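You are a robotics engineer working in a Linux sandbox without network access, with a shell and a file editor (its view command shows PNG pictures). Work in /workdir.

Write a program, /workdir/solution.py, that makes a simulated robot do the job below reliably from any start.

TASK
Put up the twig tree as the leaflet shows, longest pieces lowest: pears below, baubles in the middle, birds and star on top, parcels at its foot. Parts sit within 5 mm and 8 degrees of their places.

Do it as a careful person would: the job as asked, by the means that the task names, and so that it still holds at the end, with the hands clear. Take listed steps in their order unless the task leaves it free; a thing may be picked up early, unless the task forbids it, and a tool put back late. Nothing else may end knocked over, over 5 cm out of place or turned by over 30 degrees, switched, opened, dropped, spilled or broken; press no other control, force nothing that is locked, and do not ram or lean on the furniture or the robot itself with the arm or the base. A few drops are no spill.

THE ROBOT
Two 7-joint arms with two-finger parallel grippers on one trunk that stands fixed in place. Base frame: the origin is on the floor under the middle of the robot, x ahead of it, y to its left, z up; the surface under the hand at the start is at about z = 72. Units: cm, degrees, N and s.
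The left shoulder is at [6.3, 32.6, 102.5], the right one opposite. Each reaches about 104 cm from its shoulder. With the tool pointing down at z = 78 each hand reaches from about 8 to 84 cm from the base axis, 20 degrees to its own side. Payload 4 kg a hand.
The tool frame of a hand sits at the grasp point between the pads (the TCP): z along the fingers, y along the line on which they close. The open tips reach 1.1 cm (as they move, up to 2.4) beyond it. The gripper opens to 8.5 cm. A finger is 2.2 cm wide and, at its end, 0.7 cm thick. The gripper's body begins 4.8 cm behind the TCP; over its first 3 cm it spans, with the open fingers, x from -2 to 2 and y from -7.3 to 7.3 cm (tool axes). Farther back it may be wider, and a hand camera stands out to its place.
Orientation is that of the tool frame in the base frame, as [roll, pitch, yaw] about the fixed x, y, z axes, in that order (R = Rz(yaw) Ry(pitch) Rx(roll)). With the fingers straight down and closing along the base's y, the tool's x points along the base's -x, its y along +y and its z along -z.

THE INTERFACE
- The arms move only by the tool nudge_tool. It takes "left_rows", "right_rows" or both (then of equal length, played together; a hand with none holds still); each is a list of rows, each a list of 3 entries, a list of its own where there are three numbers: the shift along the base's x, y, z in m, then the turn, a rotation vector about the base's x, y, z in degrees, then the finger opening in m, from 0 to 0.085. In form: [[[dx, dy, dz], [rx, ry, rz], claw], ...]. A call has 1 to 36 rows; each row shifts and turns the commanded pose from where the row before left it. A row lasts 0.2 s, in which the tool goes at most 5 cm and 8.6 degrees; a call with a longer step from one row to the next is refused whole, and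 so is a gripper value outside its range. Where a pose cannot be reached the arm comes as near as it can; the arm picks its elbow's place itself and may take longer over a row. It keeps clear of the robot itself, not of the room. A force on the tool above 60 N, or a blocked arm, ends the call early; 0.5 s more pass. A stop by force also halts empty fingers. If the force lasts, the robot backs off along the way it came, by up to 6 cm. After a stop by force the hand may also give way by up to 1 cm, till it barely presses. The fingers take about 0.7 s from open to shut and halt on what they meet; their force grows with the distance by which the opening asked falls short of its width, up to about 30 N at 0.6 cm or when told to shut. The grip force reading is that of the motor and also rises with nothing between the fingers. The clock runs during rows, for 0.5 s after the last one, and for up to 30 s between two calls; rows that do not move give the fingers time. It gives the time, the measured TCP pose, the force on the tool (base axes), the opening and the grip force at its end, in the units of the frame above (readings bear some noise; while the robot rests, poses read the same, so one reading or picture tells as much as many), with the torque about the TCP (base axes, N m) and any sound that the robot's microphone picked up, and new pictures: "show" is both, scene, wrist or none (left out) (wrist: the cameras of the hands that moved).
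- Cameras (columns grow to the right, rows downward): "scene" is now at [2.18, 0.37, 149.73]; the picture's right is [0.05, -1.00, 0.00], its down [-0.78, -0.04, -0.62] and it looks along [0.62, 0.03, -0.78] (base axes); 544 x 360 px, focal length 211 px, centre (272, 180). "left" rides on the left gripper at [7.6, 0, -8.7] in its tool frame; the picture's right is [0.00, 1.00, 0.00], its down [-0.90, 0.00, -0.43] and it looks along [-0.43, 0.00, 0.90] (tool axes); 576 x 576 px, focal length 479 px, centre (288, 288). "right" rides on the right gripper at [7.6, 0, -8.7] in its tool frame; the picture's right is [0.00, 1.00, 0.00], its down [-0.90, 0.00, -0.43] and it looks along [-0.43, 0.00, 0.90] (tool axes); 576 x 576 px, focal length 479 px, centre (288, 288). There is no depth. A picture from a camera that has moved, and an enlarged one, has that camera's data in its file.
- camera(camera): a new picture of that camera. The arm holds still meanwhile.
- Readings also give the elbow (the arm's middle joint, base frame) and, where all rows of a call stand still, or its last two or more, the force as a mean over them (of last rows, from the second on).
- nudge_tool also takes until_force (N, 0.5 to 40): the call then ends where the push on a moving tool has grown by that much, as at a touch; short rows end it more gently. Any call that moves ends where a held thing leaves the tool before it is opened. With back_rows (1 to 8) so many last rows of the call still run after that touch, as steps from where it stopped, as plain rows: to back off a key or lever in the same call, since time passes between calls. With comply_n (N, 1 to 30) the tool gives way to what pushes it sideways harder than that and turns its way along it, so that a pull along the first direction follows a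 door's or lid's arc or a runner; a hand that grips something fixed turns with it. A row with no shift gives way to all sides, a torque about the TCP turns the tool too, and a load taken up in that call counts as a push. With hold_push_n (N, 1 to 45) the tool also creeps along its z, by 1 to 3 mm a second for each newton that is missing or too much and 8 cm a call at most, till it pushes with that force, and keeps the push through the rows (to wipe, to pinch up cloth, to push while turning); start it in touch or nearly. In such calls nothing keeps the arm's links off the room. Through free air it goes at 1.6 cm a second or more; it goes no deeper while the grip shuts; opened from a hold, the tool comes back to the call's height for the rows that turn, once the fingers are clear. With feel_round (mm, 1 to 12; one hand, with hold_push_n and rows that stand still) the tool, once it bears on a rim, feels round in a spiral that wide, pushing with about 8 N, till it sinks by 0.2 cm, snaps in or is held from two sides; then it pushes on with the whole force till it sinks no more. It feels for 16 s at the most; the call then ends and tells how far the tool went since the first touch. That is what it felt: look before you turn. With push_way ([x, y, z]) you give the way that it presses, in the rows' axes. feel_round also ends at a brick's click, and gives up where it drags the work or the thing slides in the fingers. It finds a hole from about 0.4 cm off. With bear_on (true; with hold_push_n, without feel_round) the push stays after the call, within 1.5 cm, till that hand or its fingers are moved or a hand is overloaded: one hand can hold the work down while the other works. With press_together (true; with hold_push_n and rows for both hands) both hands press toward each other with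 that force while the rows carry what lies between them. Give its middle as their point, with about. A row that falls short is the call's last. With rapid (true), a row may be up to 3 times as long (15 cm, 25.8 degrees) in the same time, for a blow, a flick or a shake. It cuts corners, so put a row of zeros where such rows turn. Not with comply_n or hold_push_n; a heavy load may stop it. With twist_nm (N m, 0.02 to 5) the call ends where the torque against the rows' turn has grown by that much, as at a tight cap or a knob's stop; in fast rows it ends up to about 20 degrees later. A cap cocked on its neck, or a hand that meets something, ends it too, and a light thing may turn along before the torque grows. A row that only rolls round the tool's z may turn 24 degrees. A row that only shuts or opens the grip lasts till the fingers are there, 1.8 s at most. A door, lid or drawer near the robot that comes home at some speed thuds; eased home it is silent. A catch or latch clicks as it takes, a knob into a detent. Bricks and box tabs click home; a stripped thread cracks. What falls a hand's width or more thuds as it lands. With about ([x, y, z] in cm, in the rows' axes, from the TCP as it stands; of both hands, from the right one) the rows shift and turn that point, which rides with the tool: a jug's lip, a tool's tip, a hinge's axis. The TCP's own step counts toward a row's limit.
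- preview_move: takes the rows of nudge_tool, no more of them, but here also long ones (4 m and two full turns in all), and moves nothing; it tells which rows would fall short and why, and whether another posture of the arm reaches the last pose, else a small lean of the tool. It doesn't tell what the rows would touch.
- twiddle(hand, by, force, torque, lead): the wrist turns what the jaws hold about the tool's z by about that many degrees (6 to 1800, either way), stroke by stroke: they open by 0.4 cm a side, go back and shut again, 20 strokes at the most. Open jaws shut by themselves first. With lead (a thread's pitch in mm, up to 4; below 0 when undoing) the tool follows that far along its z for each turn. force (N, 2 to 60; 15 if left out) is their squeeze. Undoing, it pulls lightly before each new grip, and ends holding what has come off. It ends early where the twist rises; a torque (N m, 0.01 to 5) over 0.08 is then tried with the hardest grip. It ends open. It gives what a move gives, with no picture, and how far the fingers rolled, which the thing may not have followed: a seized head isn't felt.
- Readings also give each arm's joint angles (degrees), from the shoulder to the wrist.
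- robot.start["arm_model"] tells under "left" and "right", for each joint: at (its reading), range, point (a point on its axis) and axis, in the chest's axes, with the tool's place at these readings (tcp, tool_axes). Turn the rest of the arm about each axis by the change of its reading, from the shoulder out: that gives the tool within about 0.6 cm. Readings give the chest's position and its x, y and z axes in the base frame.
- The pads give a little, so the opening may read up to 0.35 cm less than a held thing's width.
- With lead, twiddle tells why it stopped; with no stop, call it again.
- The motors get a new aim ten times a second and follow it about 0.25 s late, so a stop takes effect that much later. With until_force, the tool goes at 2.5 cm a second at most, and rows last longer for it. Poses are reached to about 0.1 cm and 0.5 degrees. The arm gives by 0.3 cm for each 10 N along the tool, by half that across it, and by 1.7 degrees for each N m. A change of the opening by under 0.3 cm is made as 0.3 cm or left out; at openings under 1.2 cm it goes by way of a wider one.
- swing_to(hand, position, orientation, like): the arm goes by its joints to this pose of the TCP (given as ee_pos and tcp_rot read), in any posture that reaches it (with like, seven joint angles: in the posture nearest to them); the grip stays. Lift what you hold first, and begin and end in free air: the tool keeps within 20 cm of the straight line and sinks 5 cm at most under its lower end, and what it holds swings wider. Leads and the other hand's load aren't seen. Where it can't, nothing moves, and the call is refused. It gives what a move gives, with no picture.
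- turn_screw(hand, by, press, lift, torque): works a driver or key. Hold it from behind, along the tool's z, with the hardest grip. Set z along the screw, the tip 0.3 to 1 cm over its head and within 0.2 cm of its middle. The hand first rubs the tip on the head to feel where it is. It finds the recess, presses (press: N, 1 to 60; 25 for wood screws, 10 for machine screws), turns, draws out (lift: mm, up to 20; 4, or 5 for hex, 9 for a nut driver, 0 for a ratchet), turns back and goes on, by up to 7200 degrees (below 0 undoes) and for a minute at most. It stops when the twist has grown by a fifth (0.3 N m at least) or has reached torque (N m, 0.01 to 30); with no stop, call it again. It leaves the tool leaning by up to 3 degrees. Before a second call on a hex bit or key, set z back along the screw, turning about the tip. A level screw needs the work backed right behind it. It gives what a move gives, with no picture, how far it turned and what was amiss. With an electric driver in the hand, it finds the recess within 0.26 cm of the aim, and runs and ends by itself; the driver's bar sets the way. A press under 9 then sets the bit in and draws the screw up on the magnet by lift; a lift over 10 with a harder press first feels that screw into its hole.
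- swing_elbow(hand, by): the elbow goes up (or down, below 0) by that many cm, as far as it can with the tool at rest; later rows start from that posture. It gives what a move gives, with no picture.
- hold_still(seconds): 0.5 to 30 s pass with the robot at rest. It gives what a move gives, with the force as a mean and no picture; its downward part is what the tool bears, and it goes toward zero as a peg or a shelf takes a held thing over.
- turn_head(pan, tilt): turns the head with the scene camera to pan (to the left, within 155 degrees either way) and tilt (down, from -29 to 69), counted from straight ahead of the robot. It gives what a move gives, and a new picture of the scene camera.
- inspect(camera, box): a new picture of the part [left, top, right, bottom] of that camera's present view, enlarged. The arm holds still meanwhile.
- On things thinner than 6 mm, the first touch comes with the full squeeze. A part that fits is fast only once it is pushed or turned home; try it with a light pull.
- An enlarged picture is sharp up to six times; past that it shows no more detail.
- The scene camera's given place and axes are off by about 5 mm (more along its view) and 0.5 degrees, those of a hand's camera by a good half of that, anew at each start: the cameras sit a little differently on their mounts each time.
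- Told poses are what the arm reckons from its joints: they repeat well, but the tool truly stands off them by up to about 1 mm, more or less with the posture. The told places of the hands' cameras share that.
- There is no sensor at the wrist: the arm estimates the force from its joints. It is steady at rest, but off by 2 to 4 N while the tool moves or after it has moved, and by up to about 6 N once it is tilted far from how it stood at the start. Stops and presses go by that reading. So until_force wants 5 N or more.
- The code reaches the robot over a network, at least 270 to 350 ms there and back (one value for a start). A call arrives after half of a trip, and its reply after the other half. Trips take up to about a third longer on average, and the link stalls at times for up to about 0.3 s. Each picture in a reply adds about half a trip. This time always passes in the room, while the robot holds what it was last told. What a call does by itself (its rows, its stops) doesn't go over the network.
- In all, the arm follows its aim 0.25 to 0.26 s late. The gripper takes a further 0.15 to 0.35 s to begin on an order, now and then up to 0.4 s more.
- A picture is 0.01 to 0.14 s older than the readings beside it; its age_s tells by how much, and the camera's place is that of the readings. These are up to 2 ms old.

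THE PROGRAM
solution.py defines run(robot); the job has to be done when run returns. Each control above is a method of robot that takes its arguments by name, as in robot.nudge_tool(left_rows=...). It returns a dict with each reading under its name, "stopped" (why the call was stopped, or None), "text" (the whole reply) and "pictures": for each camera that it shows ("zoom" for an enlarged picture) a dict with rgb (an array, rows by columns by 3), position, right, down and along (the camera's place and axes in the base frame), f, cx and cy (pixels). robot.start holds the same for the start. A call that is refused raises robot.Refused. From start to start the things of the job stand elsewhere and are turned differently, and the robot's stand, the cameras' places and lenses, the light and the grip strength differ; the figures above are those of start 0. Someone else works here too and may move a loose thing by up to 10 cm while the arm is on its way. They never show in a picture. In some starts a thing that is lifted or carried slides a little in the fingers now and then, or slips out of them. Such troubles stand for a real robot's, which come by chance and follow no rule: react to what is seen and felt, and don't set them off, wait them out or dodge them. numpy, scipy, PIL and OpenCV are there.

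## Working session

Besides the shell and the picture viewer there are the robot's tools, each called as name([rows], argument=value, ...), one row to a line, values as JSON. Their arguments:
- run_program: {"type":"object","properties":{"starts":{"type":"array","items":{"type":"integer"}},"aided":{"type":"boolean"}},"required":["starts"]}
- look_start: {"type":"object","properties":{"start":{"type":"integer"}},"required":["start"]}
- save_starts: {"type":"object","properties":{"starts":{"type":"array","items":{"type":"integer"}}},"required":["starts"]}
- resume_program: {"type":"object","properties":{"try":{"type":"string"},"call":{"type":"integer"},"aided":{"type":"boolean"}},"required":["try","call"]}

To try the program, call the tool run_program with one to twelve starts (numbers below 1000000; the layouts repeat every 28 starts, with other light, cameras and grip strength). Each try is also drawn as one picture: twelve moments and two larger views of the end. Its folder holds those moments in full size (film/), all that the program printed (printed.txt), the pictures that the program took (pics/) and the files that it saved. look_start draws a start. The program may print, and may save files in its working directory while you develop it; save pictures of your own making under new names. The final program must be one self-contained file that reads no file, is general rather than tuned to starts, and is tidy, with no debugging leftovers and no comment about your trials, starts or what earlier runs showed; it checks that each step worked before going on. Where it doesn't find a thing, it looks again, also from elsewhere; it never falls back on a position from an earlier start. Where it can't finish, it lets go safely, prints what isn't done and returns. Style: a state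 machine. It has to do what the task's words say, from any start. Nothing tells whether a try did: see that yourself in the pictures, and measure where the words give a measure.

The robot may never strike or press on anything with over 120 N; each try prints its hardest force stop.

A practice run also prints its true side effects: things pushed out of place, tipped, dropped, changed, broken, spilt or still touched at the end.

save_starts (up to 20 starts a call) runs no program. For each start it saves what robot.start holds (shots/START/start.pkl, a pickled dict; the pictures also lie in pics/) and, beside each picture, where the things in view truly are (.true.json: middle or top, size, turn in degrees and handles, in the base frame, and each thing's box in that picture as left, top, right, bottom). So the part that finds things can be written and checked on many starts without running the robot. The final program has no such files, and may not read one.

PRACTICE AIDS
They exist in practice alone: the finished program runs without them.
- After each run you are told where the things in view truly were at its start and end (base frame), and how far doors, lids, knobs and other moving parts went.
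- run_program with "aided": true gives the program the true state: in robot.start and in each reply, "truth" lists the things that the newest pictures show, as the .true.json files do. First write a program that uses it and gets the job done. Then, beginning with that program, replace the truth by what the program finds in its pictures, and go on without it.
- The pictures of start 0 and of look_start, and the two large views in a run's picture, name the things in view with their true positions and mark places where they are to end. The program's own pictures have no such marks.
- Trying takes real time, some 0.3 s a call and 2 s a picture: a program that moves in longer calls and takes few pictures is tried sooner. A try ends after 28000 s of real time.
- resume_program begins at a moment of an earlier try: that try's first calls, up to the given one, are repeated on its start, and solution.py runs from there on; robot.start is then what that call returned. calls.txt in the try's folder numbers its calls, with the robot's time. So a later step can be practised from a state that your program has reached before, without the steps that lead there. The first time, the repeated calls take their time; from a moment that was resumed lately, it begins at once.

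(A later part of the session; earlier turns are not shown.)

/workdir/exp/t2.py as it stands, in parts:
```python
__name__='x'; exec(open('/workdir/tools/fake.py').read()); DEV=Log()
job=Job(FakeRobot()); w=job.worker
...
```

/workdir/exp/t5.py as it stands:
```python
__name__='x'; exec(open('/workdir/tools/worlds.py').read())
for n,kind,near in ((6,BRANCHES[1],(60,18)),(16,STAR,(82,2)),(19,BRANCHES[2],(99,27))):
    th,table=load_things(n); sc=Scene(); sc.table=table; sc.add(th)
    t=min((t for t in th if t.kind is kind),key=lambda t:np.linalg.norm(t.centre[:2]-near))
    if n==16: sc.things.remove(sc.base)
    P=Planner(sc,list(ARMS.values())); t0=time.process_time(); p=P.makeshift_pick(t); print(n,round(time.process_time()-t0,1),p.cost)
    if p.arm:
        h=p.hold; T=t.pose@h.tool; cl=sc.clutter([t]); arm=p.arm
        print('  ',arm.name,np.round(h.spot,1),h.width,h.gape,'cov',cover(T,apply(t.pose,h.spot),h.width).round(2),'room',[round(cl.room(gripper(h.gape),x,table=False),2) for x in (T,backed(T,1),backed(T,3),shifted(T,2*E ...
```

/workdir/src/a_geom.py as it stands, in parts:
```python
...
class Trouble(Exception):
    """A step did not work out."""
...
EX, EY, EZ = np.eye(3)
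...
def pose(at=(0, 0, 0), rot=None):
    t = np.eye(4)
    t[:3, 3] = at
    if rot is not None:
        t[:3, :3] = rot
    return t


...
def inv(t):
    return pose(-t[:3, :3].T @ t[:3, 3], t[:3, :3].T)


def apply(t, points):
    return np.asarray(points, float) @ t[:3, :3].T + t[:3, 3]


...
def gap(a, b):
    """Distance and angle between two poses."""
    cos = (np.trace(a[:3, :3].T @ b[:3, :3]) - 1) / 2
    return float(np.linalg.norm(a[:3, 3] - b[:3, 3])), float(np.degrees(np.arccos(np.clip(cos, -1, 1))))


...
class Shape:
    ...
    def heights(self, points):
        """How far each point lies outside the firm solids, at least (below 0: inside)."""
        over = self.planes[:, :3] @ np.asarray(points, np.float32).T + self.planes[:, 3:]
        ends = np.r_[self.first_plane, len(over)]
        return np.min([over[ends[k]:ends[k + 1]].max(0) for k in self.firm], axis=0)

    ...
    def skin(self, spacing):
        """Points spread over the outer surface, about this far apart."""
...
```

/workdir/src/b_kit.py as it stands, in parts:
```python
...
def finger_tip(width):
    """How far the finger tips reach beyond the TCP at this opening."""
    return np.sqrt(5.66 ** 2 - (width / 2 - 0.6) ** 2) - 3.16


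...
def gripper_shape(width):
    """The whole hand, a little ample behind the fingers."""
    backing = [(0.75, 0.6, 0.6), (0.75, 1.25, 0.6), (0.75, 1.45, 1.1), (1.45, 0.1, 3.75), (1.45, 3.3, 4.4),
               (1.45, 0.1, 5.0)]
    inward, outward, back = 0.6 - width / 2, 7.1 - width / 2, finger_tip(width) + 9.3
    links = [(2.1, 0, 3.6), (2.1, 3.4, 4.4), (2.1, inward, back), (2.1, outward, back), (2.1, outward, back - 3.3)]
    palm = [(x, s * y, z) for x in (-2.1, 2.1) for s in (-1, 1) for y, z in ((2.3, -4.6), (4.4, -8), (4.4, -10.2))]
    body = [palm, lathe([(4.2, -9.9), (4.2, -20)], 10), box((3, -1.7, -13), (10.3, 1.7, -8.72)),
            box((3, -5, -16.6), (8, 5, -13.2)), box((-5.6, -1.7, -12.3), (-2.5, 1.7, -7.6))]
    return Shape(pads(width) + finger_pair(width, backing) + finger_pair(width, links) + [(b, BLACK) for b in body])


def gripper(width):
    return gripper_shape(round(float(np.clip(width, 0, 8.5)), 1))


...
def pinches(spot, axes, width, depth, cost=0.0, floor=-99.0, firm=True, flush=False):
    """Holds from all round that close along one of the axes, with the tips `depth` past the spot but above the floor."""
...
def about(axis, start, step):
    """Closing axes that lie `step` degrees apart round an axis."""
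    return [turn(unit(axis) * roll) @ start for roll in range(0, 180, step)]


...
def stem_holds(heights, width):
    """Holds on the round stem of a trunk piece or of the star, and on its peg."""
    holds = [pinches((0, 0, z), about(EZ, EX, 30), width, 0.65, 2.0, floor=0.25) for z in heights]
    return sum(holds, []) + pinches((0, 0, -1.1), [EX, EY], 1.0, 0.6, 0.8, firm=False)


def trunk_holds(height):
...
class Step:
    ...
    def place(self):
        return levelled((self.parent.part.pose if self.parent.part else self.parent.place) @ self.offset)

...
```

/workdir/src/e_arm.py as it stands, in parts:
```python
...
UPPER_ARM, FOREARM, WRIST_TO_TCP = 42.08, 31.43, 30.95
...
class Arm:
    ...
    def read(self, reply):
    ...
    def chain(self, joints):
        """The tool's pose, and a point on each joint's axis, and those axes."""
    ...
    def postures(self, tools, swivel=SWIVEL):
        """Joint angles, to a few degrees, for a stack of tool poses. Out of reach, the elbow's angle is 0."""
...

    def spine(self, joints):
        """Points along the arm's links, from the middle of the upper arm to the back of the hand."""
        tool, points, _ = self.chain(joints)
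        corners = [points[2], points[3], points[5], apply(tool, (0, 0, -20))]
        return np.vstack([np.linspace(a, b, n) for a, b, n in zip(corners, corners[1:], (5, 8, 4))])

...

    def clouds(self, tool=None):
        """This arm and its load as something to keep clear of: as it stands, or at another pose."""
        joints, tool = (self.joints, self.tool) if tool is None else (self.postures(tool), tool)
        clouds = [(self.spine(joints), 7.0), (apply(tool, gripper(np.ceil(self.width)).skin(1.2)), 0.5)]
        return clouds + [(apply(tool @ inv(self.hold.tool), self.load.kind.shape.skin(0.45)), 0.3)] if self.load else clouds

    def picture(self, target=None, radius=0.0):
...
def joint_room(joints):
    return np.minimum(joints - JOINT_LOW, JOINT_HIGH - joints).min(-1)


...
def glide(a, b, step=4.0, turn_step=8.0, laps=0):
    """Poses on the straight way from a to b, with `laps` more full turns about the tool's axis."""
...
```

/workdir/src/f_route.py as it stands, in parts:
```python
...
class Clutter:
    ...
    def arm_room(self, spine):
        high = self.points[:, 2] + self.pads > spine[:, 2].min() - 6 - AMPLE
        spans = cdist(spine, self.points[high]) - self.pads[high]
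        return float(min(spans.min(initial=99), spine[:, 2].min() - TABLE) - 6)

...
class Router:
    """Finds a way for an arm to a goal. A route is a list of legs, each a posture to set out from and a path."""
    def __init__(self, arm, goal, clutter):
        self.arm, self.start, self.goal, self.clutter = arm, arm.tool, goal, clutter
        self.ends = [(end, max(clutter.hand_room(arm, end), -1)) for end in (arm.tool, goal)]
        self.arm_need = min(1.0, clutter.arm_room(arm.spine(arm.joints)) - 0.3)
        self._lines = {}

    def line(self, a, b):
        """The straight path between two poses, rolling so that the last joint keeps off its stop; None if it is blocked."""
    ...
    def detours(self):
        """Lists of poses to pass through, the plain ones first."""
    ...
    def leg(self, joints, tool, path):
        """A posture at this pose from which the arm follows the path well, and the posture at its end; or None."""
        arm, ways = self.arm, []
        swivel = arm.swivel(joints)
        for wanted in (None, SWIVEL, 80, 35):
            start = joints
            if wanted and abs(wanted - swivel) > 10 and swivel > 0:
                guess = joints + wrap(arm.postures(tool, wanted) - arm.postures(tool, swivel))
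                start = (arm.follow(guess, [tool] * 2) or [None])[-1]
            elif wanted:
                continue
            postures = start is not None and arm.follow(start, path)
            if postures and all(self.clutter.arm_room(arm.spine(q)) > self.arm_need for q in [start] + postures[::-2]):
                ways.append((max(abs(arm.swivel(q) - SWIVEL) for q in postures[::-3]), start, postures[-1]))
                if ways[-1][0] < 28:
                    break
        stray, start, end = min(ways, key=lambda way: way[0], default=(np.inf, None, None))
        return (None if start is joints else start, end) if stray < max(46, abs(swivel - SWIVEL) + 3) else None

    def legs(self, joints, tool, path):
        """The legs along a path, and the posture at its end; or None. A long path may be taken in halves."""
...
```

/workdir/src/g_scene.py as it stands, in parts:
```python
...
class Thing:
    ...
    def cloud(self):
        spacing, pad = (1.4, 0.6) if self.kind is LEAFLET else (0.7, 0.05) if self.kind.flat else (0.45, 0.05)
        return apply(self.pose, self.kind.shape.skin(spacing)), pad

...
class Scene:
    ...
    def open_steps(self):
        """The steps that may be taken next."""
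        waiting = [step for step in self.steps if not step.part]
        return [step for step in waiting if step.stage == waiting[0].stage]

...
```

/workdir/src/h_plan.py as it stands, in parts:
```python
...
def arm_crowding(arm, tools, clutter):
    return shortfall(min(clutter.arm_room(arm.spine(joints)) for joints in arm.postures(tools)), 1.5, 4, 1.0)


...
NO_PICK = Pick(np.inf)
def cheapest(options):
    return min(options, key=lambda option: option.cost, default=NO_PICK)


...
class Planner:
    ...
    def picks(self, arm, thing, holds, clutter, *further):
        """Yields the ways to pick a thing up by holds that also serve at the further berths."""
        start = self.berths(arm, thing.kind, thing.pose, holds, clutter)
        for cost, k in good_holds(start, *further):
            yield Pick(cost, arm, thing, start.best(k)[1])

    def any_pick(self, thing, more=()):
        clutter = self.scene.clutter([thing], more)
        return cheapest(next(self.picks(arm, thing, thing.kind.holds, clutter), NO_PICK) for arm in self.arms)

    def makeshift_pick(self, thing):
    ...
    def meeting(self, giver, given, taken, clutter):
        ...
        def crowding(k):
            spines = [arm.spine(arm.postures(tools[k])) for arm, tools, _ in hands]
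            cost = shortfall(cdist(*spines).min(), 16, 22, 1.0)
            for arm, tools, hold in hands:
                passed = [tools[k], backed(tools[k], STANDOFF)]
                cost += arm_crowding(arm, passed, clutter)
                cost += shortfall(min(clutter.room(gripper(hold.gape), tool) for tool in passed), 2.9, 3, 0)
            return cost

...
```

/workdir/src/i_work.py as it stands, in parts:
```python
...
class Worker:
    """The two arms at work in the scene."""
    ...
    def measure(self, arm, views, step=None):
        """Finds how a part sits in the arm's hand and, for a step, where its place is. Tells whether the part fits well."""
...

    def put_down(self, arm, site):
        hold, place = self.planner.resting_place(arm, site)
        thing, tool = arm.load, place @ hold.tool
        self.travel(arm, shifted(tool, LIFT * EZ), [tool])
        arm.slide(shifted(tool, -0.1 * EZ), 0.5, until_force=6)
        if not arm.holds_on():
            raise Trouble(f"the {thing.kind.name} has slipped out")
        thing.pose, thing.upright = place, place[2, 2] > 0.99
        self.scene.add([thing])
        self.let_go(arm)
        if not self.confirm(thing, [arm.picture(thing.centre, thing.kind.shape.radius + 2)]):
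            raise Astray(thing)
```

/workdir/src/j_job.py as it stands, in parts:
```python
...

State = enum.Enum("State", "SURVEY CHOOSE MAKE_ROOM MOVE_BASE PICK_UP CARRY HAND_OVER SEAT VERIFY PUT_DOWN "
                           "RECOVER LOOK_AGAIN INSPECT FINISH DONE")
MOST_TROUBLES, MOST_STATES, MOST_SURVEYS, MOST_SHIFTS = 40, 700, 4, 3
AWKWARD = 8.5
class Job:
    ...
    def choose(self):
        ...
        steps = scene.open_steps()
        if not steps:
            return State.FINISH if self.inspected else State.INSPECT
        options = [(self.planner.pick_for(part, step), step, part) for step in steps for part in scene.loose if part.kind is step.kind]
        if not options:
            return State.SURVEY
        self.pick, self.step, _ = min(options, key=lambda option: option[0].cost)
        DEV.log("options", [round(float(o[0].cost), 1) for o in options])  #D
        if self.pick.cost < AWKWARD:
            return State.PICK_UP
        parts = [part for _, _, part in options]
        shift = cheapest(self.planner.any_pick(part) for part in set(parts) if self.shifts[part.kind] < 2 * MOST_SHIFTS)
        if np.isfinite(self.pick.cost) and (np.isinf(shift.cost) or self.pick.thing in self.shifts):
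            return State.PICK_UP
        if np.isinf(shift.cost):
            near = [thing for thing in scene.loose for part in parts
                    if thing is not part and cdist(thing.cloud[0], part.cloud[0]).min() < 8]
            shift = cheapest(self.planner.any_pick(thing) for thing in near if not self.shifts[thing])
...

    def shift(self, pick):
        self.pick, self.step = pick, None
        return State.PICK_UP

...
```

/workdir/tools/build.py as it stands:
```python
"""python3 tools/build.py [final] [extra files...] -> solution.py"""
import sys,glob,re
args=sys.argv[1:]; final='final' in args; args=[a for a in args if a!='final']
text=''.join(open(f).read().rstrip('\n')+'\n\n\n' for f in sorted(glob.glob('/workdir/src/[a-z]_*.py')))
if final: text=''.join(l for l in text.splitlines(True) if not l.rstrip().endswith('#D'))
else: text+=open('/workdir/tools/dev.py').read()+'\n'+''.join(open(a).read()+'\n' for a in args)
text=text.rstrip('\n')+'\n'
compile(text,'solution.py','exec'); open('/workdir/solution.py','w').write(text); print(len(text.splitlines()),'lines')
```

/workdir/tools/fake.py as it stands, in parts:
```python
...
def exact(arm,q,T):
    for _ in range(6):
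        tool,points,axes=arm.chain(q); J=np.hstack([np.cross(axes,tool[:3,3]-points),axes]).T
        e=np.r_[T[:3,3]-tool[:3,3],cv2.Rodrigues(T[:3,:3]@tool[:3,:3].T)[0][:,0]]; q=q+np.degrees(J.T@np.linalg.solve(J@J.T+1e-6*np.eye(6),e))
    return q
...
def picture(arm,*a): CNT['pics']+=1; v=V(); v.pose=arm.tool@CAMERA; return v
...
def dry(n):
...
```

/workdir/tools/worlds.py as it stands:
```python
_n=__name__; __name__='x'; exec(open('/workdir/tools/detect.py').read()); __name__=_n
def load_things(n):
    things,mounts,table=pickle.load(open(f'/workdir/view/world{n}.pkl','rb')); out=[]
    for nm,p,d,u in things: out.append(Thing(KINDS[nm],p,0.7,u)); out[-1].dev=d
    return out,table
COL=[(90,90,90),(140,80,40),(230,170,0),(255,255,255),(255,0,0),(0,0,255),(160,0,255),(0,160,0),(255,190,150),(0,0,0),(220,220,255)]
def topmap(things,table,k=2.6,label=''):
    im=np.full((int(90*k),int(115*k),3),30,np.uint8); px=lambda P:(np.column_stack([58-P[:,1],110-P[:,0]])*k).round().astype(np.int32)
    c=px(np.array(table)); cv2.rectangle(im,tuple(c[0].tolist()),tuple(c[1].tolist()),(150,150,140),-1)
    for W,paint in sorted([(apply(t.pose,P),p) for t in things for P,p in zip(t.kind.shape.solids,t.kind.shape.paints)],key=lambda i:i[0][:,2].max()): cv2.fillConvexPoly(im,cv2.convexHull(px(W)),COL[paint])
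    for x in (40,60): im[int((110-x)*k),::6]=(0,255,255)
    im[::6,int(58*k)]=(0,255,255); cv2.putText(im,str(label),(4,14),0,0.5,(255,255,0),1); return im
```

```bash
cd /workdir; python3 - <<'E'
p='/workdir/src/b_kit.py'; s=open(p).read()
s=s.replace('''    holds = [pinches((0, 0, z), about(EZ, EX, 30), width, 0.65, 2.0, floor=0.25) for z in heights]
    return sum(holds, []) + pinches((0, 0, -1.1), [EX, EY], 1.0, 0.6, 0.8, firm=False)
''','''    holds = [pinches((0, 0, z), about(EZ, EX, 30), width, 0.65, 2.0, floor=0.25) for z in heights]
    holds += [pinches((0, 0, heights[-1]), about(EZ, EX, 30), width, 0.65, 2.0, firm=False)]
    return sum(holds, []) + pinches((0, 0, -1.1), [EX, EY], 1.0, 0.6, 0.8, firm=False)
''')
s=s.replace("inward, outward, back = 0.6 - width / 2, 7.1 - width / 2, finger_tip(width) + 9.3","inward, outward, back = 0.6 - width / 2, 6.6 - 0.42 * width, finger_tip(width) + 9.3")
open(p,'w').write(s)
E
python3 exp/t6.py; python3 exp/t5.py; cat /tmp/a.txt /tmp/b.txt | sort -n | cut -c1-200 | tail -n +12
```

```text
[('trunk holder', array([68., -5., 73.])), ('bauble', array([ 82., -15.,  73.])), ('long trunk piece', array([72., -5., 77.])), ('star', array([82.,  2., 73.]))]
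100 Counter({(0, 0, 1.5): 52, (0, 0, 5.88): 36, (0, 0, -1.1): 12})
left 110
   0.4536171555519104 star (0, 0, 1.5) 2.5999999999999996 [ 0.32 -0.02 -0.95] [ 0.83 -0.48  0.29] [1.4 1.2 3.  1.  3.  3.  0.5]
   0.45312827825546265 star (0, 0, 1.5) 2.5999999999999996 [ 0.29 -0.11 -0.95] [ 0.9  -0.31  0.31] [1.7 1.1 3.  1.9 3.  3.  0.5]
   0.4447130560874939 star (0, 0, 1.5) 2.5999999999999996 [ 0.23 -0.15 -0.96] [ 0.82 -0.5   0.28] [1.3 0.9 3.  1.8 3.  3.  0.4]
   0.4329530596733093 star (0, 0, 1.5) 2.5999999999999996 [ 0.25 -0.09 -0.96] [-0.87  0.42 -0.27] [1.5 1.2 3.  1.7 3.  3.  0.4]
right 1527
   0.4676281809806824 long trunk piece (0, 0, 1.5) 2.5999999999999996 [ 0.3   0.33 -0.89] [-0.91  0.39 -0.16] [0.6 1.2 3.  0.5 3.  3.  0.5]
   0.4566763639450073 star (0, 0, 1.5) 2.5999999999999996 [ 0.23  0.36 -0.9 ] [-0.9   0.43 -0.05] [0.5 0.9 3.  0.8 3.  3.  0.5]
   0.44536083936691284 star (0, 0, 1.5) 2.5999999999999996 [ 0.29  0.17 -0.94] [ 0.91 -0.35  0.22] [1.1 1.1 3.  1.7 3.  3.  0.4]
   0.4311057925224304 star (0, 0, 1.5) 2.5999999999999996 [ 0.23  0.27 -0.93] [-0.92  0.37 -0.12] [0.9 0.9 3.  1.2 3.  3.  0.4]
6 4.5 4.750693073653514
   left [3.6 0.  1.4] 0.7 1.4 cov 0.19 room [0.18, 0.58, 2.02, 0.92, 3.0] ease 25.0 [ 0.08  0.3  -0.95] [-0.11 -0.95 -0.3 ]
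16 2.2 3.7037979038063367
   right [0.  0.  1.5] 1.2 2.5999999999999996 cov 0.59 room [0.32, 0.63, 0.76, 1.23, 1.55] ease 18.0 [ 0.23  0.41 -0.88] [ 0.83 -0.56 -0.04]
19 1.9 4.7524594347194835
   left [ 0.   0.  -1.1] 0.6 2.0 cov 0.44 room [0.6, 0.95, 1.7, 0.62, 3.0] ease 17.0 [ 0.65 -0.45 -0.62] [-0.62 -0.78 -0.07]
11 81s [69.  9.] [49.  9.] put 2 ho 2 swing2 elbow25 rows2388 insp4 The tree is up.
12 50s [59.  6.] [55.  4.] put 1 ho 5 swing2 rows2556 elbow37 insp4 The tree is up.
13 66s [58. -6.] [54. -4.] put 2 ho 3 swing2 elbow26 rows2513 insp4 The tree is up.
14 75s [72.  6.] [54.  4.] put 1 ho 3 swing2 rows2447 elbow31 insp4 The tree is up.
```

```bash
cd /workdir; python3 - <<'E'
p='/workdir/src/j_job.py'; s=open(p).read()
old=s[s.index("        if self.pick.cost < AWKWARD:\n"):s.index("    def shift(self, pick):")]
new='''        return State.PICK_UP if self.pick.cost < AWKWARD else State.REARRANGE

    def rearrange(self):
        """The next part lies badly: moves it, or what hems it in, to a better place."""
        scene, planner = self.scene, self.planner
        parts = [part for part in scene.loose if part.kind in [step.kind for step in scene.open_steps()]]
        movable = [part for part in parts if self.shifts[part.kind] < MOST_SHIFTS]
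        pick = cheapest(map(planner.any_pick, movable))
        if np.isfinite(self.pick.cost) and (np.isinf(pick.cost) or self.pick.thing in self.shifts):
            return State.PICK_UP
        if np.isinf(pick.cost):
            pick = cheapest(planner.any_pick(thing) for part in parts for thing in planner.hemming(part) if not self.shifts[thing])
        if np.isinf(pick.cost):
            pick = cheapest(map(planner.makeshift_pick, movable))
        if np.isinf(pick.cost):
            self.suspect = parts[0].centre
            raise Trouble(f"the {parts[0].kind.name} cannot be gripped where it lies")
        return self.shift(pick)

'''
s=s.replace(old,new)
s=s.replace("MOST_TROUBLES, MOST_STATES, MOST_SURVEYS, MOST_SHIFTS = 40, 700, 4, 3","MOST_TROUBLES, MOST_STATES, MOST_SURVEYS, MOST_SHIFTS = 40, 700, 5, 8")
s=s.replace('"SURVEY CHOOSE MAKE_ROOM MOVE_BASE PICK_UP CARRY HAND_OVER SEAT VERIFY PUT_DOWN "\n                           "RECOVER LOOK_AGAIN INSPECT FINISH DONE"','"SURVEY CHOOSE MAKE_ROOM MOVE_BASE REARRANGE PICK_UP CARRY HAND_OVER SEAT VERIFY "\n                           "PUT_DOWN RECOVER LOOK_AGAIN INSPECT FINISH DONE"')
open(p,'w').write(s)
p='/workdir/src/h_plan.py'; s=open(p).read()
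s=s.replace('''    def any_pick(self, thing, more=()):
        clutter = self.scene.clutter([thing], more)
        return cheapest(next(self.picks(arm, thing, thing.kind.holds, clutter), NO_PICK) for arm in self.arms)
''','''    def any_pick(self, thing, more=(), without=()):
        clutter = self.scene.clutter([thing, *without], more)
        return cheapest(next(self.picks(arm, thing, thing.kind.holds, clutter), NO_PICK) for arm in self.arms)

    def hemming(self, part):
        """The loose things near a part, the nearest first, that have to go before it can be picked up."""
        apart = {thing: cdist(thing.cloud[0], part.cloud[0]).min() for thing in self.scene.loose if thing is not part}
        near = sorted((thing for thing in apart if apart[thing] < 9), key=apart.get)
        return next((near[:k + 1] for k in range(len(near)) if np.isfinite(self.any_pick(part, without=near[:k + 1]).cost)), [])
''')
open(p,'w').write(s)
p='/workdir/src/i_work.py'; s=open(p).read()
s=s.replace('''    def put_down(self, arm, site):
        hold, place''','''    def put_down(self, arm, site):
        self.measure(arm, [arm.picture()])
        hold, place''')
open(p,'w').write(s)
E
sleep 420; cat /tmp/a.txt /tmp/b.txt | sort -n | cut -c1-200 | tail -n +16
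```

```text
15 178s [61.  9.] [55.  5.] put 2 ho 4 swing2 elbow30 rows2433 insp4 The tree is up. TROUBLE the left arm finds no way
16 260s [74. 10.] [50.  8.] put 6 ho 4 swing2 rows1983 elbow34 Not in place: star, pear, pear, bauble, bauble, bi TROUBLE the left arm finds no way TROUBLE the right arm finds no way TROUBLE the star 
17 29s [57.  8.] [53.  6.] put 1 ho 2 swing2 rows2249 elbow25 insp4 The tree is up.
18 35s [73. -9.] [51. -1.] put 1 ho 3 swing2 elbow21 rows2456 insp4 The tree is up.
19 19s [71.  3.] [55.  3.] put 1 ho 2 swing2 rows1512 elbow23 Not in place: short branch, star, pear, pear, baub TROUBLE the short branch cannot be gripped where it lies
20 45s [67. -5.] [57. -1.] put 2 ho 4 swing2 rows2610 elbow25 insp4 The tree is up.
21 58s [60. -7.] [56. -3.] put 2 ho 3 swing2 rows2527 elbow37 insp4 The tree is up.
22 66s [61. 15.] [45. 13.] put 2 ho 2 swing2 rows2392 elbow20 insp4 The tree is up.
23 112s [63.  2.] [55.  4.] put 4 ho 5 swing2 elbow32 rows2420 insp4 The tree is up.
24 25s [52. -0.] [52. -0.] put 0 ho 2 swing2 elbow19 rows2149 insp4 The tree is up.
25 56s [65.  7.] [53.  5.] put 2 ho 3 swing2 rows2636 elbow24 insp4 The tree is up.
26 56s [59. -1.] [59. -1.] put 2 ho 3 swing2 elbow31 rows2545 insp4 The tree is up.
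```

```bash
cd /workdir; (python3 tools/fake.py 6 15 > /tmp/c.txt 2>&1 & python3 tools/fake.py 16 19 > /tmp/d.txt 2>&1; wait); cat /tmp/c.txt /tmp/d.txt | cut -c1-250; tail -1 /tmp/b.txt; for n in 15 16; do grep -n -B6 "TROUBLE" /tmp/dry$n.txt | cut -c1-170 | head -30; done
```

```text
6 65s [65.  3.] [57.  1.] put 4 ho 3 swing2 rows2449 elbow33 insp4 The tree is up.
15 157s [61.  9.] [55.  5.] put 2 ho 4 swing2 elbow31 rows2436 insp4 The tree is up. TROUBLE the left arm finds no way
16 279s [74. 10.] [50.  8.] put 7 ho 5 swing2 elbow38 rows2891 insp4 The tree is up. TROUBLE the left arm finds no way TROUBLE the right arm finds no way
19 72s [71.  3.] [55.  3.] put 2 ho 3 swing2 rows2561 elbow34 insp4 The tree is up.
27 76s [63. -7.] [57. -1.] put 1 ho 3 swing2 rows2262 elbow19 insp4 The tree is up.
147-== CHOOSE 
148-options [1.9]
149-== PICK_UP medium branch
150-pick medium branch [42.871 49.954 73.743] 1.9 left 1.3 2.7 [-0.127 -0.372 -0.92 ]
151-drive right 16 (0.0, 0.0) [-85.239  19.233 -65.983  97.288  15.774  67.676 -73.49 ] 23
152-drive left 6 (0.0, 1.7075472925031877e-06) [ -89.518   41.968  -98.176   97.188   43.029   82.236 -101.461] 59
153:!! TROUBLE the left arm finds no way
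154-== RECOVER medium branch
155-== CHOOSE medium branch
156-options [3.4]
157-== PICK_UP medium branch
158-pick medium branch [42.871 49.954 73.743] 3.4 left 1.3 2.7 [-0.127 -0.372 -0.92 ]
159-drive left 2 (0.0, 1.7075472925031877e-06) [ -89.528   41.929  -98.135   97.187   42.99    82.201 -101.421] 59
160:!! TROUBLE the left arm finds no way
161-== RECOVER medium branch
162-== CHOOSE medium branch
163-options [4.9]
164-== PICK_UP medium branch
165-pick medium branch [42.871 49.954 73.743] 4.9 left 1.3 2.7 [-0.127 -0.372 -0.92 ]
166-drive left 2 (0.0, 1.7075472925031877e-06) [ -89.539   41.89   -98.095   97.187   42.952   82.166 -101.38 ] 59
167:!! TROUBLE the left arm finds no way
139-== CHOOSE long branch
140-options [2.6]
141-== PICK_UP medium trunk piece
142-pick medium trunk piece [ 39.251 -15.298  73.099] 2.6 left 1.92 3.32 [-0.264 -0.457 -0.85 ]
143-drive right 23 (0.0, 2.9575586669421963e-06) [ -89.706   41.322  -97.481   97.174   42.383   81.658 -100.754] 58
144-drive left 9 (0.0, 0.0) [-90.293  38.784 -94.802  97.176  39.788  79.481 -98.068] 54
145:!! TROUBLE the left arm finds no way
146-== RECOVER medium trunk piece
147-== CHOOSE medium trunk piece
148-options [4.1]
149-== PICK_UP medium trunk piece
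150-pick medium trunk piece [ 39.251 -15.298  73.099] 4.1 left 1.92 3.32 [-0.264 -0.457 -0.85 ]
151-drive left 2 (0.0, 0.0) [-90.3    38.744 -94.759  97.176  39.747  79.448 -98.025] 54
152:!! TROUBLE the left arm finds no way
153-== RECOVER medium trunk piece
154-== CHOOSE medium trunk piece
155-options [4.6]
156-== PICK_UP medium trunk piece
157-pick medium trunk piece [ 39.251 -15.298  73.099] 4.6 right 1.92 3.32 [-0.264 -0.457 -0.85 ]
158-drive left 2 (0.0, 0.0) [-90.308  38.704 -94.716  97.176  39.705  79.415 -97.982] 54
159:!! TROUBLE the right arm finds no way
```

```bash
cd /workdir; cat > exp/noway.py <<'E'
__name__='x'; exec(open('/workdir/tools/fake.py').read())
_t=Worker.travel
def travel(s,arm,goal,then=(),make_way=True):
    try: return _t(s,arm,goal,then,make_way)
    except Trouble:
        cl=s.scene.clutter(more=arm.other.clouds()); r=Router(arm,goal,cl); onward=[t for a,b in zip([goal,*then],then) for t in glide(a,b)] or [goal]
        print(arm.name,goal[:3,3].round(0),goal[:3,2].round(2),'ends',[round(e[1],2) for e in r.ends],'q',arm.postures(goal).round(0),'now',arm.joints.round(0))
        for sw in (35,55,80):
            q=exact(arm,arm.postures(goal,sw),goal); print('  sw',sw,'onward',bool(r.leg(q,goal,onward)),'armroom',round(cl.arm_room(arm.spine(q)),1),round(r.arm_need,1),joint_room(q).round())
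        st=collections.Counter()
        for between in r.detours():
            corners=[r.start]+[c for c in between if min(max(gap(c,e)) for e,_ in r.ends)>0.01]+[goal]
            ok=[bool(r.line(a,b)) for a,b in zip(corners,corners[1:])]
            if not all(ok): st['line',len(ok),ok.index(False)]+=1; continue
            q=arm.joints
            for k,(a,b) in enumerate(zip(corners,corners[1:])):
                f=r.legs(q,a,r.line(a,b))
                if not f: st['leg',len(ok),k]+=1; break
                q=f[1]
            else: st['onward',tuple(q.round(-1).astype(int).tolist())[6]]+=1
        print(dict(st)); sys.exit()
Worker.travel=travel
import contextlib; contextlib.redirect_stdout=lambda o:contextlib.nullcontext()
dry(int(sys.argv[1]))
E
(python3 exp/noway.py 15 > /tmp/c.txt 2>&1 & python3 exp/noway.py 16 > /tmp/d.txt 2>&1; wait); cat /tmp/c.txt /tmp/d.txt | cut -c1-400
```

```text
left [44. 54. 83.] [-0.13 -0.37 -0.92] ends [3.0, 2.67] q [-70.  62. -66.  89.  36.  76.   8.] now [ -90.   42.  -98.   97.   43.   82. -101.]
  sw 35 onward False armroom 0.9 1.0 45.0
  sw 55 onward False armroom 0.9 1.0 38.0
  sw 80 onward False armroom 0.9 1.0 24.0
{('leg', 1, 0): 2, ('leg', 2, 1): 11, ('leg', 2, 0): 3, ('leg', 3, 1): 3, ('leg', 3, 2): 60, ('leg', 5, 4): 100, ('leg', 4, 3): 52, ('line', 3, 1): 3, ('line', 5, 1): 7, ('leg', 5, 2): 11, ('line', 4, 1): 7, ('line', 4, 2): 1, ('line', 5, 2): 1, ('leg', 5, 1): 1}
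left [43. -8. 82.] [-0.26 -0.46 -0.85] ends [3.0, 0.45] q [ -1.  65. -64.  88.  32.  48.  61.] now [-90.  39. -95.  97.  40.  79. -98.]
  sw 35 onward False armroom 21.5 1.0 33.0
  sw 55 onward False armroom 21.5 1.0 38.0
  sw 80 onward False armroom 21.5 1.0 43.0
{('line', 1, 0): 2, ('onward', 60): 101, ('line', 2, 1): 6, ('onward', 50): 95, ('onward', 70): 19, ('line', 3, 1): 2, ('onward', 40): 17, ('line', 5, 3): 5, ('leg', 5, 2): 4, ('line', 4, 2): 6, ('line', 4, 1): 2, ('leg', 5, 1): 1, ('line', 5, 1): 1, ('line', 5, 2): 1}
```

```bash
cd /workdir; sed -i 's/^        st=collections.Counter()/        print(np.round(then,2).tolist(),np.linalg.det(goal)); q=exact(arm,arm.postures(goal),goal); print([ (lambda p: p and p[-1].round(0))(arm.follow(q,onward[:k+1])) for k in range(len(onward))])\n        st=collections.Counter()/' exp/noway.py; python3 exp/noway.py 16 2>&1 | cut -c1-700 | sed -n 5,5p;  python3 exp/noway.py 16 2>&1 | cut -c1-700 | sed -n 6,6p; sed -n 43,52p src/a_geom.py; grep -n -B3 -A3 "put\b\|PUT" /tmp/dry16.txt | grep "pick\|PUT" | head
```

```text
[[[-0.42, -0.87, -0.26, 41.55], [-0.74, 0.5, -0.46, -11.32], [0.53, -0.0, -0.85, 76.52], [0.0, 0.0, 0.0, 1.0]], [[-0.42, -0.87, -0.26, 41.55], [-0.74, 0.5, -0.46, -11.32], [0.53, -0.0, -0.85, 81.02], [0.0, 0.0, 0.0, 1.0]]] 1.0000000000000002
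[array([  2.,  68., -61.,  87.,  34.,  44.,  60.]), array([  5.,  71., -59.,  87.,  35.,  41.,  59.]), array([  4.,  69., -60.,  87.,  34.,  43.,  59.]), array([  4.,  67., -62.,  87.,  33.,  45.,  59.])]
def angle(a, b):
    """Angle between two directions."""
    return float(np.degrees(np.arccos(np.clip(unit(a) @ unit(b), -1, 1))))


def swing_between(a, b):
    """The rotation vector of the least turn that takes direction a to direction b."""
    return unit(np.cross(a, b) + 1e-9 * np.cross(a, (0.6, 0.8, 0))) * angle(a, b)


10:== PUT_DOWN 
20:== PUT_DOWN 
30:== PUT_DOWN 
47:== PUT_DOWN 
202:== PUT_DOWN 
259:== PUT_DOWN 
288:== PUT_DOWN 
```

```bash
cd /workdir; sed -i 's/^        print(np.round(then,2).*/        pickle.dump((arm.name,arm.joints,arm.tool,goal,then,cl.points,cl.pads),open("\/tmp\/nw.pkl","wb")); q=exact(arm,arm.postures(goal),goal); print([(round(arm.swivel(p)),cl.arm_room(arm.spine(p)),arm.spine(p)[:,2].min()) for p in arm.follow(q,onward)])/' exp/noway.py; python3 exp/noway.py 16 2>&1 | cut -c1-700 | sed -n 5,5p
```

```text
[(55, 3.071915781228654, np.float64(96.48012954567851)), (55, 0.6746702865767267, np.float64(93.50415135482253)), (55, 2.6667826543721027, np.float64(95.75737868503529)), (55, 20.007689726326802, np.float64(98.0076897263268))]
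```

```bash
cd /workdir; grep -n "spine(" src/*.py | cut -c1-170; python3 - <<'E'
def sub(f,a,b):
    p='/workdir/src/'+f; s=open(p).read(); assert a in s,(f,a); open(p,'w').write(s.replace(a,b))
sub('e_arm.py','''    def spine(self, joints):
        """Points along the arm's links, from the middle of the upper arm to the back of the hand."""
        tool, points, _ = self.chain(joints)
        corners = [points[2], points[3], points[5], apply(tool, (0, 0, -20))]
''','''    def spine(self, tool, joints=None):
        """Points along the arm's links, from the middle of the upper arm to the back of the hand;
        in the usual posture for this pose unless another is given."""
        points = self.chain(self.postures(tool) if joints is None else joints)[1]
        corners = [points[2], points[3], apply(tool, -WRIST_TO_TCP * EZ), apply(tool, -20 * EZ)]
''')
sub('e_arm.py','''    def clouds(self, tool=None):
        """This arm and its load as something to keep clear of: as it stands, or at another pose."""
        joints, tool = (self.joints, self.tool) if tool is None else (self.postures(tool), tool)
        clouds = [(self.spine(joints), 7.0), (apply(tool, gripper(np.ceil(self.width)).skin(1.2)), 0.5)]
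        return clouds + [(apply(tool @ inv(self.hold.tool), self.load.kind.shape.skin(0.45)), 0.3)] if self.load else clouds
''','''    def clouds(self):
        """This arm and its load as something to keep clear of."""
        clouds = [(self.spine(self.tool, self.joints), 7.0), (apply(self.tool, gripper(np.ceil(self.width)).skin(1.2)), 0.5)]
        return clouds + [(apply(self.load_pose, self.load.kind.shape.skin(0.45)), 0.3)] if self.load else clouds
''')
sub('f_route.py','clutter.arm_room(arm.spine(arm.joints)) - 0.3','clutter.arm_room(arm.spine(arm.tool, arm.joints)) - 0.3')
sub('f_route.py','''            if postures and all(self.clutter.arm_room(arm.spine(q)) > self.arm_need for q in [start] + postures[::-2]):
''','''            passed = [(tool, start), *zip(path[::-2], postures[::-2])] if postures else []
            if passed and all(self.clutter.arm_room(arm.spine(*stance)) > self.arm_need for stance in passed):
''')
sub('h_plan.py','min(clutter.arm_room(arm.spine(joints)) for joints in arm.postures(tools))','min(clutter.arm_room(arm.spine(tool)) for tool in tools)')
sub('h_plan.py','arm.spine(arm.postures(tools[k]))','arm.spine(tools[k])')
E
grep -n "clouds(" src/*.py | grep -v "clouds()" | cut -c1-150; (python3 tools/fake.py 15 > /tmp/c.txt 2>&1 & python3 tools/fake.py 16 > /tmp/d.txt 2>&1; wait); cat /tmp/c.txt /tmp/d.txt | cut -c1-250; python3 tools/build.py
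```

```text
src/e_arm.py:121:    def spine(self, joints):
src/e_arm.py:177:        clouds = [(self.spine(joints), 7.0), (apply(tool, gripper(np.ceil(self.width)).skin(1.2)), 0.5)]
src/f_route.py:48:        self.arm_need = min(1.0, clutter.arm_room(arm.spine(arm.joints)) - 0.3)
src/f_route.py:102:            if postures and all(self.clutter.arm_room(arm.spine(q)) > self.arm_need for q in [start] + postures[::-2]):
src/h_plan.py:34:    return shortfall(min(clutter.arm_room(arm.spine(joints)) for joints in arm.postures(tools)), 1.5, 4, 1.0)
src/h_plan.py:206:            spines = [arm.spine(arm.postures(tools[k])) for arm, tools, _ in hands]
src/e_arm.py:175:    def clouds(self):
15 41s [61.  9.] [55.  5.] put 2 ho 3 swing2 elbow22 rows2291 insp4 The tree is up.
16 70s [74. 10.] [50.  8.] put 6 ho 5 swing2 elbow39 rows2830 insp4 The tree is up.
2631 lines
```

run_program(starts=[6,16,19,24])

```text
start 6: the program ran to its end; ended at 1477 s after 671 calls; force stops 0; side effects: none; picture: runs/016_start6/film.png
truly, at the start (base frame, cm): tree base middle [64.6, 3.4, 74.6], turned 114.0 degrees; tiny parcel middle [48.4, -31.4, 73.2], turned -121.0 degrees; tiny parcel middle [41.5, -33.8, 73.2], turned -24.0 degrees; tiny parcel middle [42.0, -14.5, 73.2], turned -57.0 degrees; long trunk piece middle [68.3, -15.3, 76.6], turned -98.0 degrees; long branch middle [45.2, -6.0, 73.1], turned -77.0 degrees; tree pear middle [62.1, -26.7, 73.9], turned -77.0 degrees; long branch middle [83.8, 36.3, 73.1], turned 11.0 degrees; tree pear middle [65.6, -33.2, 73.9], turned -92.0 degrees; medium trunk piece middle [53.7, -13.4, 75.9], turned -98.0 degrees; medium branch middle [70.6, 34.8, 73.3], turned -171.0 degrees; tree bauble middle [73.7,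 -25.0, 73.2], turned -117.0 degrees; medium branch middle [59.9, 18.4, 72.9], turned -19.0 degrees; tree bauble middle [85.6, -33.7, 73.2], turned -105.0 degrees; short trunk piece middle [61.0, -14.4, 75.2], turned -98.0 degrees; short branch middle [82.3, 24.1, 73.1], turned -25.0 degrees
truly, at the end (base frame, cm): tree base middle [57.6, 1.8, 74.6], turned 122.0 degrees; tiny parcel middle [62.6, -0.7, 74.6], turned 32.0 degrees; tiny parcel middle [62.4, 4.7, 74.6], turned 32.0 degrees; tiny parcel middle [57.6, 7.4, 74.6], turned -148.0 degrees; long trunk piece middle [57.6, 1.8, 79.6], turned -58.0 degrees; long branch middle [60.8, -3.4, 84.8], turned -58.0 degrees; tree pear middle [62.9, -6.8, 88.6], turned 91.0 degrees; long branch middle [54.4, 7.0, 84.8], turned 122.0 degrees; tree pear middle [52.2, 10.5, 88.6], turned -64.0 degrees; medium trunk piece middle [57.6, 1.8, 85.3], turned 32.0 degrees; medium branch middle [53.2, -0.9, 89.9], turned -148.0 degrees; tree bauble middle [64.5, 6.1, 92.9], turned 15.0 degrees; medium branch middle [62.0, 4.5, 89.9], turned 32.0 degrees; tree bauble middle [50.6, -2.5, 92.9], turned -23.0 degrees; short trunk piece middle [57.6, 1.8, 89.6], turned -58.0 degrees; short branch middle [59.8, -1.8, 93.5], turned -58.0 degrees
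The tree is up.

start 16: the program ran to its end; ended at 1431 s after 658 calls; force stops 0; side effects: none; picture: runs/016_start16/film.png
truly, at the start (base frame, cm): tree base middle [74.5, 10.1, 74.6], turned 90.0 degrees; tiny parcel middle [55.4, -26.0, 73.2], turned 102.0 degrees; tiny parcel middle [44.4, -24.3, 73.2], turned -23.0 degrees; tiny parcel middle [47.7, -5.6, 73.2], turned -127.0 degrees; long trunk piece middle [71.9, -5.5, 76.6], turned -90.0 degrees; long branch middle [56.1, 9.4, 73.1], turned 64.0 degrees; tree pear middle [73.2, -14.8, 73.9], turned -96.0 degrees; long branch middle [62.3, 31.8, 74.5], turned 45.0 degrees; tree pear middle [65.0, -23.0, 73.9], turned -91.0 degrees; medium trunk piece middle [44.4, 5.4, 75.3], turned 138.0 degrees; medium branch middle [71.4, 24.8, 72.9], turned 102.0 degrees; tree bauble middle [81.7, -15.2, 73.2], turned -100.0 degrees; medium branch middle [51.3, 20.4, 72.9], turned -174.0 degrees; tree bauble middle [90.7, -19.8, 73.2], turned -115.0 degrees; short trunk piece middle [64.5, -5.5, 75.2], turned -90.0 degrees; short branch middle [46.1, 15.2, 73.1], turned 125.0 degrees
truly, at the end (base frame, cm): tree base middle [51.5, 8.3, 74.6], turned 94.0 degrees; tiny parcel middle [54.9, 3.8, 74.6], turned 94.0 degrees; tiny parcel middle [57.1, 8.7, 74.6], turned 4.0 degrees; tiny parcel middle [54.1, 13.3, 74.6], turned -85.0 degrees; long trunk piece middle [51.5, 8.3, 79.6], turned -86.0 degrees; long branch middle [51.1, 14.4, 84.8], turned 94.0 degrees; tree pear middle [50.8, 18.4, 88.6], turned 172.0 degrees; long branch middle [52.0, 2.3, 84.8], turned -86.0 degrees; tree pear middle [52.3, -1.7, 88.6], turned 48.0 degrees; medium trunk piece middle [51.5, 8.4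, 85.3], turned -176.0 degrees; medium branch middle [56.6, 8.8, 89.9], turned 4.0 degrees; tree bauble middle [43.3, 7.7, 92.9], turned -39.0 degrees; medium branch middle [46.4, 7.9, 89.9], turned -176.0 degrees; tree bauble middle [59.6, 9.0, 92.9], turned -40.0 degrees; short trunk piece middle [51.5, 8.4, 89.6], turned -86.0 degrees; short branch middle [51.2, 12.5, 93.5], turned 94.0 degrees
The tree is up.

start 19: the program ran to its end; ended at 4427 s after 2393 calls; force stops 0; side effects: none; picture: runs/016_start19/film.png
truly, at the start (base frame, cm): tree base middle [71.3, 2.9, 74.6], turned -93.0 degrees; tiny parcel middle [45.9, -24.8, 73.2], turned -53.0 degrees; tiny parcel middle [38.3, -35.3, 73.2], turned 126.0 degrees; tiny parcel middle [62.9, -27.3, 73.2], turned 96.0 degrees; long trunk piece middle [71.9, -15.5, 76.6], turned -90.0 degrees; long branch middle [67.2, 17.9, 75.7], turned -90.0 degrees; tree pear middle [69.3, -26.0, 73.9], turned -75.0 degrees; long branch middle [71.5, 37.4, 73.1], turned 84.0 degrees; tree pear middle [72.7, -30.8, 73.9], turned -82.0 degrees; medium trunk piece middle [43.5, -5.5, 75.3], turned 73.0 degrees; medium branch middle [77.3, 29.0, 73.1], turned -169.0 degrees; tree bauble middle [82.3, -28.0, 73.2], turned -63.0 degrees; medium branch middle [55.2, 9.8, 72.9], turned -98.0 degrees; tree bauble middle [66.6, -39.1, 73.2], turned 167.0 degrees; short trunk piece middle [62.6, -11.0, 74.6], turned -48.0 degrees; short branch middle [46.4, 20.7, 73.1], turned 144.0 degrees
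truly, at the end (base frame, cm): tree base middle [55.4, 3.0, 74.6], turned -92.0 degrees; tiny parcel middle [52.6, 7.8, 74.6], turned -2.0 degrees; tiny parcel middle [49.9, 3.2, 74.6], turned -91.0 degrees; tiny parcel middle [52.3, -1.7, 74.6], turned -91.0 degrees; long trunk piece middle [55.4, 3.0, 79.6], turned 88.0 degrees; long branch middle [55.6, 9.1, 84.8], turned 88.0 degrees; tree pear middle [55.8, 13.2, 88.6], turned 163.0 degrees; long branch middle [55.2, -3.1, 84.8], turned -92.0 degrees; tree pear middle [55.1, -7.2, 88.6], turned 93.0 degrees; medium trunk piece middle [55.4, 3.0, 85.3], turned 178.0 degrees; medium branch middle [50.3, 3.2, 89.9], turned 178.0 degrees; tree bauble middle [47.2, 3.3, 92.9], turned 25.0 degrees; medium branch middle [60.5, 2.8, 89.9], turned -2.0 degrees; tree bauble middle [45.8, -20.0, 73.2], turned -86.0 degrees; short trunk piece middle [55.4, 3.0, 89.6], turned -92.0 degrees; short branch middle [55.6, 7.2, 93.5], turned 88.0 degrees
Not in place: bauble, bird.

start 24: the program ran to its end; ended at 2235 s after 977 calls; force stops 0; side effects: tw bauble on the floor; tw bauble on the floor; picture: runs/016_start24/film.png
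truly, at the start (base frame, cm): tree base middle [51.8, -0.2, 74.6], turned 175.0 degrees; tiny parcel middle [48.4, -38.2, 73.2], turned 38.0 degrees; tiny parcel middle [37.5, -29.0, 73.2], turned -115.0 degrees; tiny parcel middle [43.3, -24.4, 73.2], turned 118.0 degrees; long trunk piece middle [66.9, -15.5, 76.6], turned -90.0 degrees; long branch middle [67.9, 1.3, 73.1], turned 153.0 degrees; tree pear middle [67.3, -22.9, 73.9], turned -47.0 degrees; long branch middle [33.5, 11.8, 73.1], turned -25.0 degrees; tree pear middle [65.0, -42.5, 73.9], turned 83.0 degrees; medium trunk piece middle [52.2, -15.5, 75.9], turned -90.0 degrees; medium branch middle [44.4, 23.3, 73.3], turned 40.0 degrees; tree bauble middle [63.3, -30.3, 73.2], turned -72.0 degrees; medium branch middle [76.5, 30.6, 72.9], turned 129.0 degrees; tree bauble middle [75.2, -39.2, 73.2], turned 23.0 degrees; short trunk piece middle [72.9, -7.7, 74.6], turned 143.0 degrees; short branch middle [53.2, 34.5, 73.1], turned -103.0 degrees
truly, at the end (base frame, cm): tree base middle [51.8, -0.2, 74.6], turned 175.0 degrees; tiny parcel middle [56.8, 2.4, 74.6], turned 175.0 degrees; tiny parcel middle [52.3, 5.4, 74.6], turned -95.0 degrees; tiny parcel middle [47.2, 3.2, 74.6], turned -95.0 degrees; long trunk piece middle [47.7, -12.3, 75.5], turned 41.0 degrees; long branch middle [55.7, -11.9, 74.4], turned 43.0 degrees; tree pear middle [38.0, 33.4, 73.0], turned -93.0 degrees; long branch middle [46.1, 34.1, 73.4], turned 72.0 degrees; medium trunk piece middle [52.0, -15.9, 77.1], turned -106.0 degrees; medium branch middle [54.6, -21.7, 74.4], turned -107.0 degrees; medium branch middle [56.4, -15.8, 82.4], turned 72.0 degrees; short trunk piece middle [55.4, -18.6, 78.2],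 turned -136.0 degrees; short branch middle [55.8, -23.5, 81.1], turned -135.0 degrees; tree bird middle [62.2, -25.2, 73.4], turned -92.0 degrees; tree bird middle [61.2, -32.1, 72.9], turned -139.0 degrees; tree star middle [59.9, -22.2, 79.3], turned -134.0 degrees
Not in place: long branch, short branch, pear, bauble, bird, bird.
```

```bash
cd /workdir; for s in 6 16 19 24; do echo == $s; grep -E "TROUBLE|text:|stopped: .*(blocked|60 N|overl)" runs/016_start$s/out.txt | sed -E 's/ [0-9]+s r[0-9]+ c[0-9]+\]/]/; s/!! TROUBLE//' | cut -c1-130 | head -24; done
```

```text
== 6
[180]  the long branch is not where it was
[276]  the fingers missed the medium branch
[283]  the medium branch has slipped out
[308]  a move was stopped: stopped in row 4 (left hand): the held thing left the tool; the commanded pose is now the measured one
== 16
[204]  the red parcel does not go in
[297]  the long branch has moved too close to the fingers that hold it
== 19
[76]  the medium branch is not where it was
[455]  the bauble is not where it was
[640]  the bauble does not go in
[682]  the bauble does not go in
[693]  the medium branch is not where it was
[719]  the medium branch is not where it was
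[771]  the medium branch is not where it was
[829]  the medium branch is not where it was
[874]  the medium branch is not where it was
[920]  the medium branch is not where it was
[1014]  the bauble does not go in
[1060]  the bauble does not go in
[1104]  the bauble does not go in
[1148]  the bauble does not go in
[1210]  the bauble does not go in
[1250]  the medium branch is not where it was
[1280]  the medium branch is not where it was
[1328]  the medium branch is not where it was
[1377]  the medium branch is not where it was
[1435]  the bauble does not go in
[1478]  the bauble does not go in
[1520]  the bauble does not go in
[1553]  the medium branch is not where it was
[1613]  the bauble does not go in
== 24
[70]  the fingers missed the purple parcel
[74]  the purple parcel is not where it was
[129]  the red parcel does not go in
[389]  the short branch is not where it was
[401]  a move was stopped: stopped in row 12 (right hand): the force on the tool changed by as much as was asked; the commanded po
[408]  the fingers missed the medium branch
[538]  the bauble is not where it was
[641]  the long branch cannot be gripped where it lies
[651]  the long branch cannot be gripped where it lies
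[661]  the long branch cannot be gripped where it lies
[670]  the long branch cannot be gripped where it lies
[680]  the long branch cannot be gripped where it lies
[689]  the long branch cannot be gripped where it lies
[698]  the long branch cannot be gripped where it lies
[707]  the long branch cannot be gripped where it lies
[717]  the long branch cannot be gripped where it lies
[726]  the long branch cannot be gripped where it lies
[736]  the long branch cannot be gripped where it lies
[748]  the long branch cannot be gripped where it lies
[759]  the long branch cannot be gripped where it lies
[771]  the long branch cannot be gripped where it lies
[781]  the long branch cannot be gripped where it lies
[791]  the long branch cannot be gripped where it lies
[801]  the long branch cannot be gripped where it lies
```

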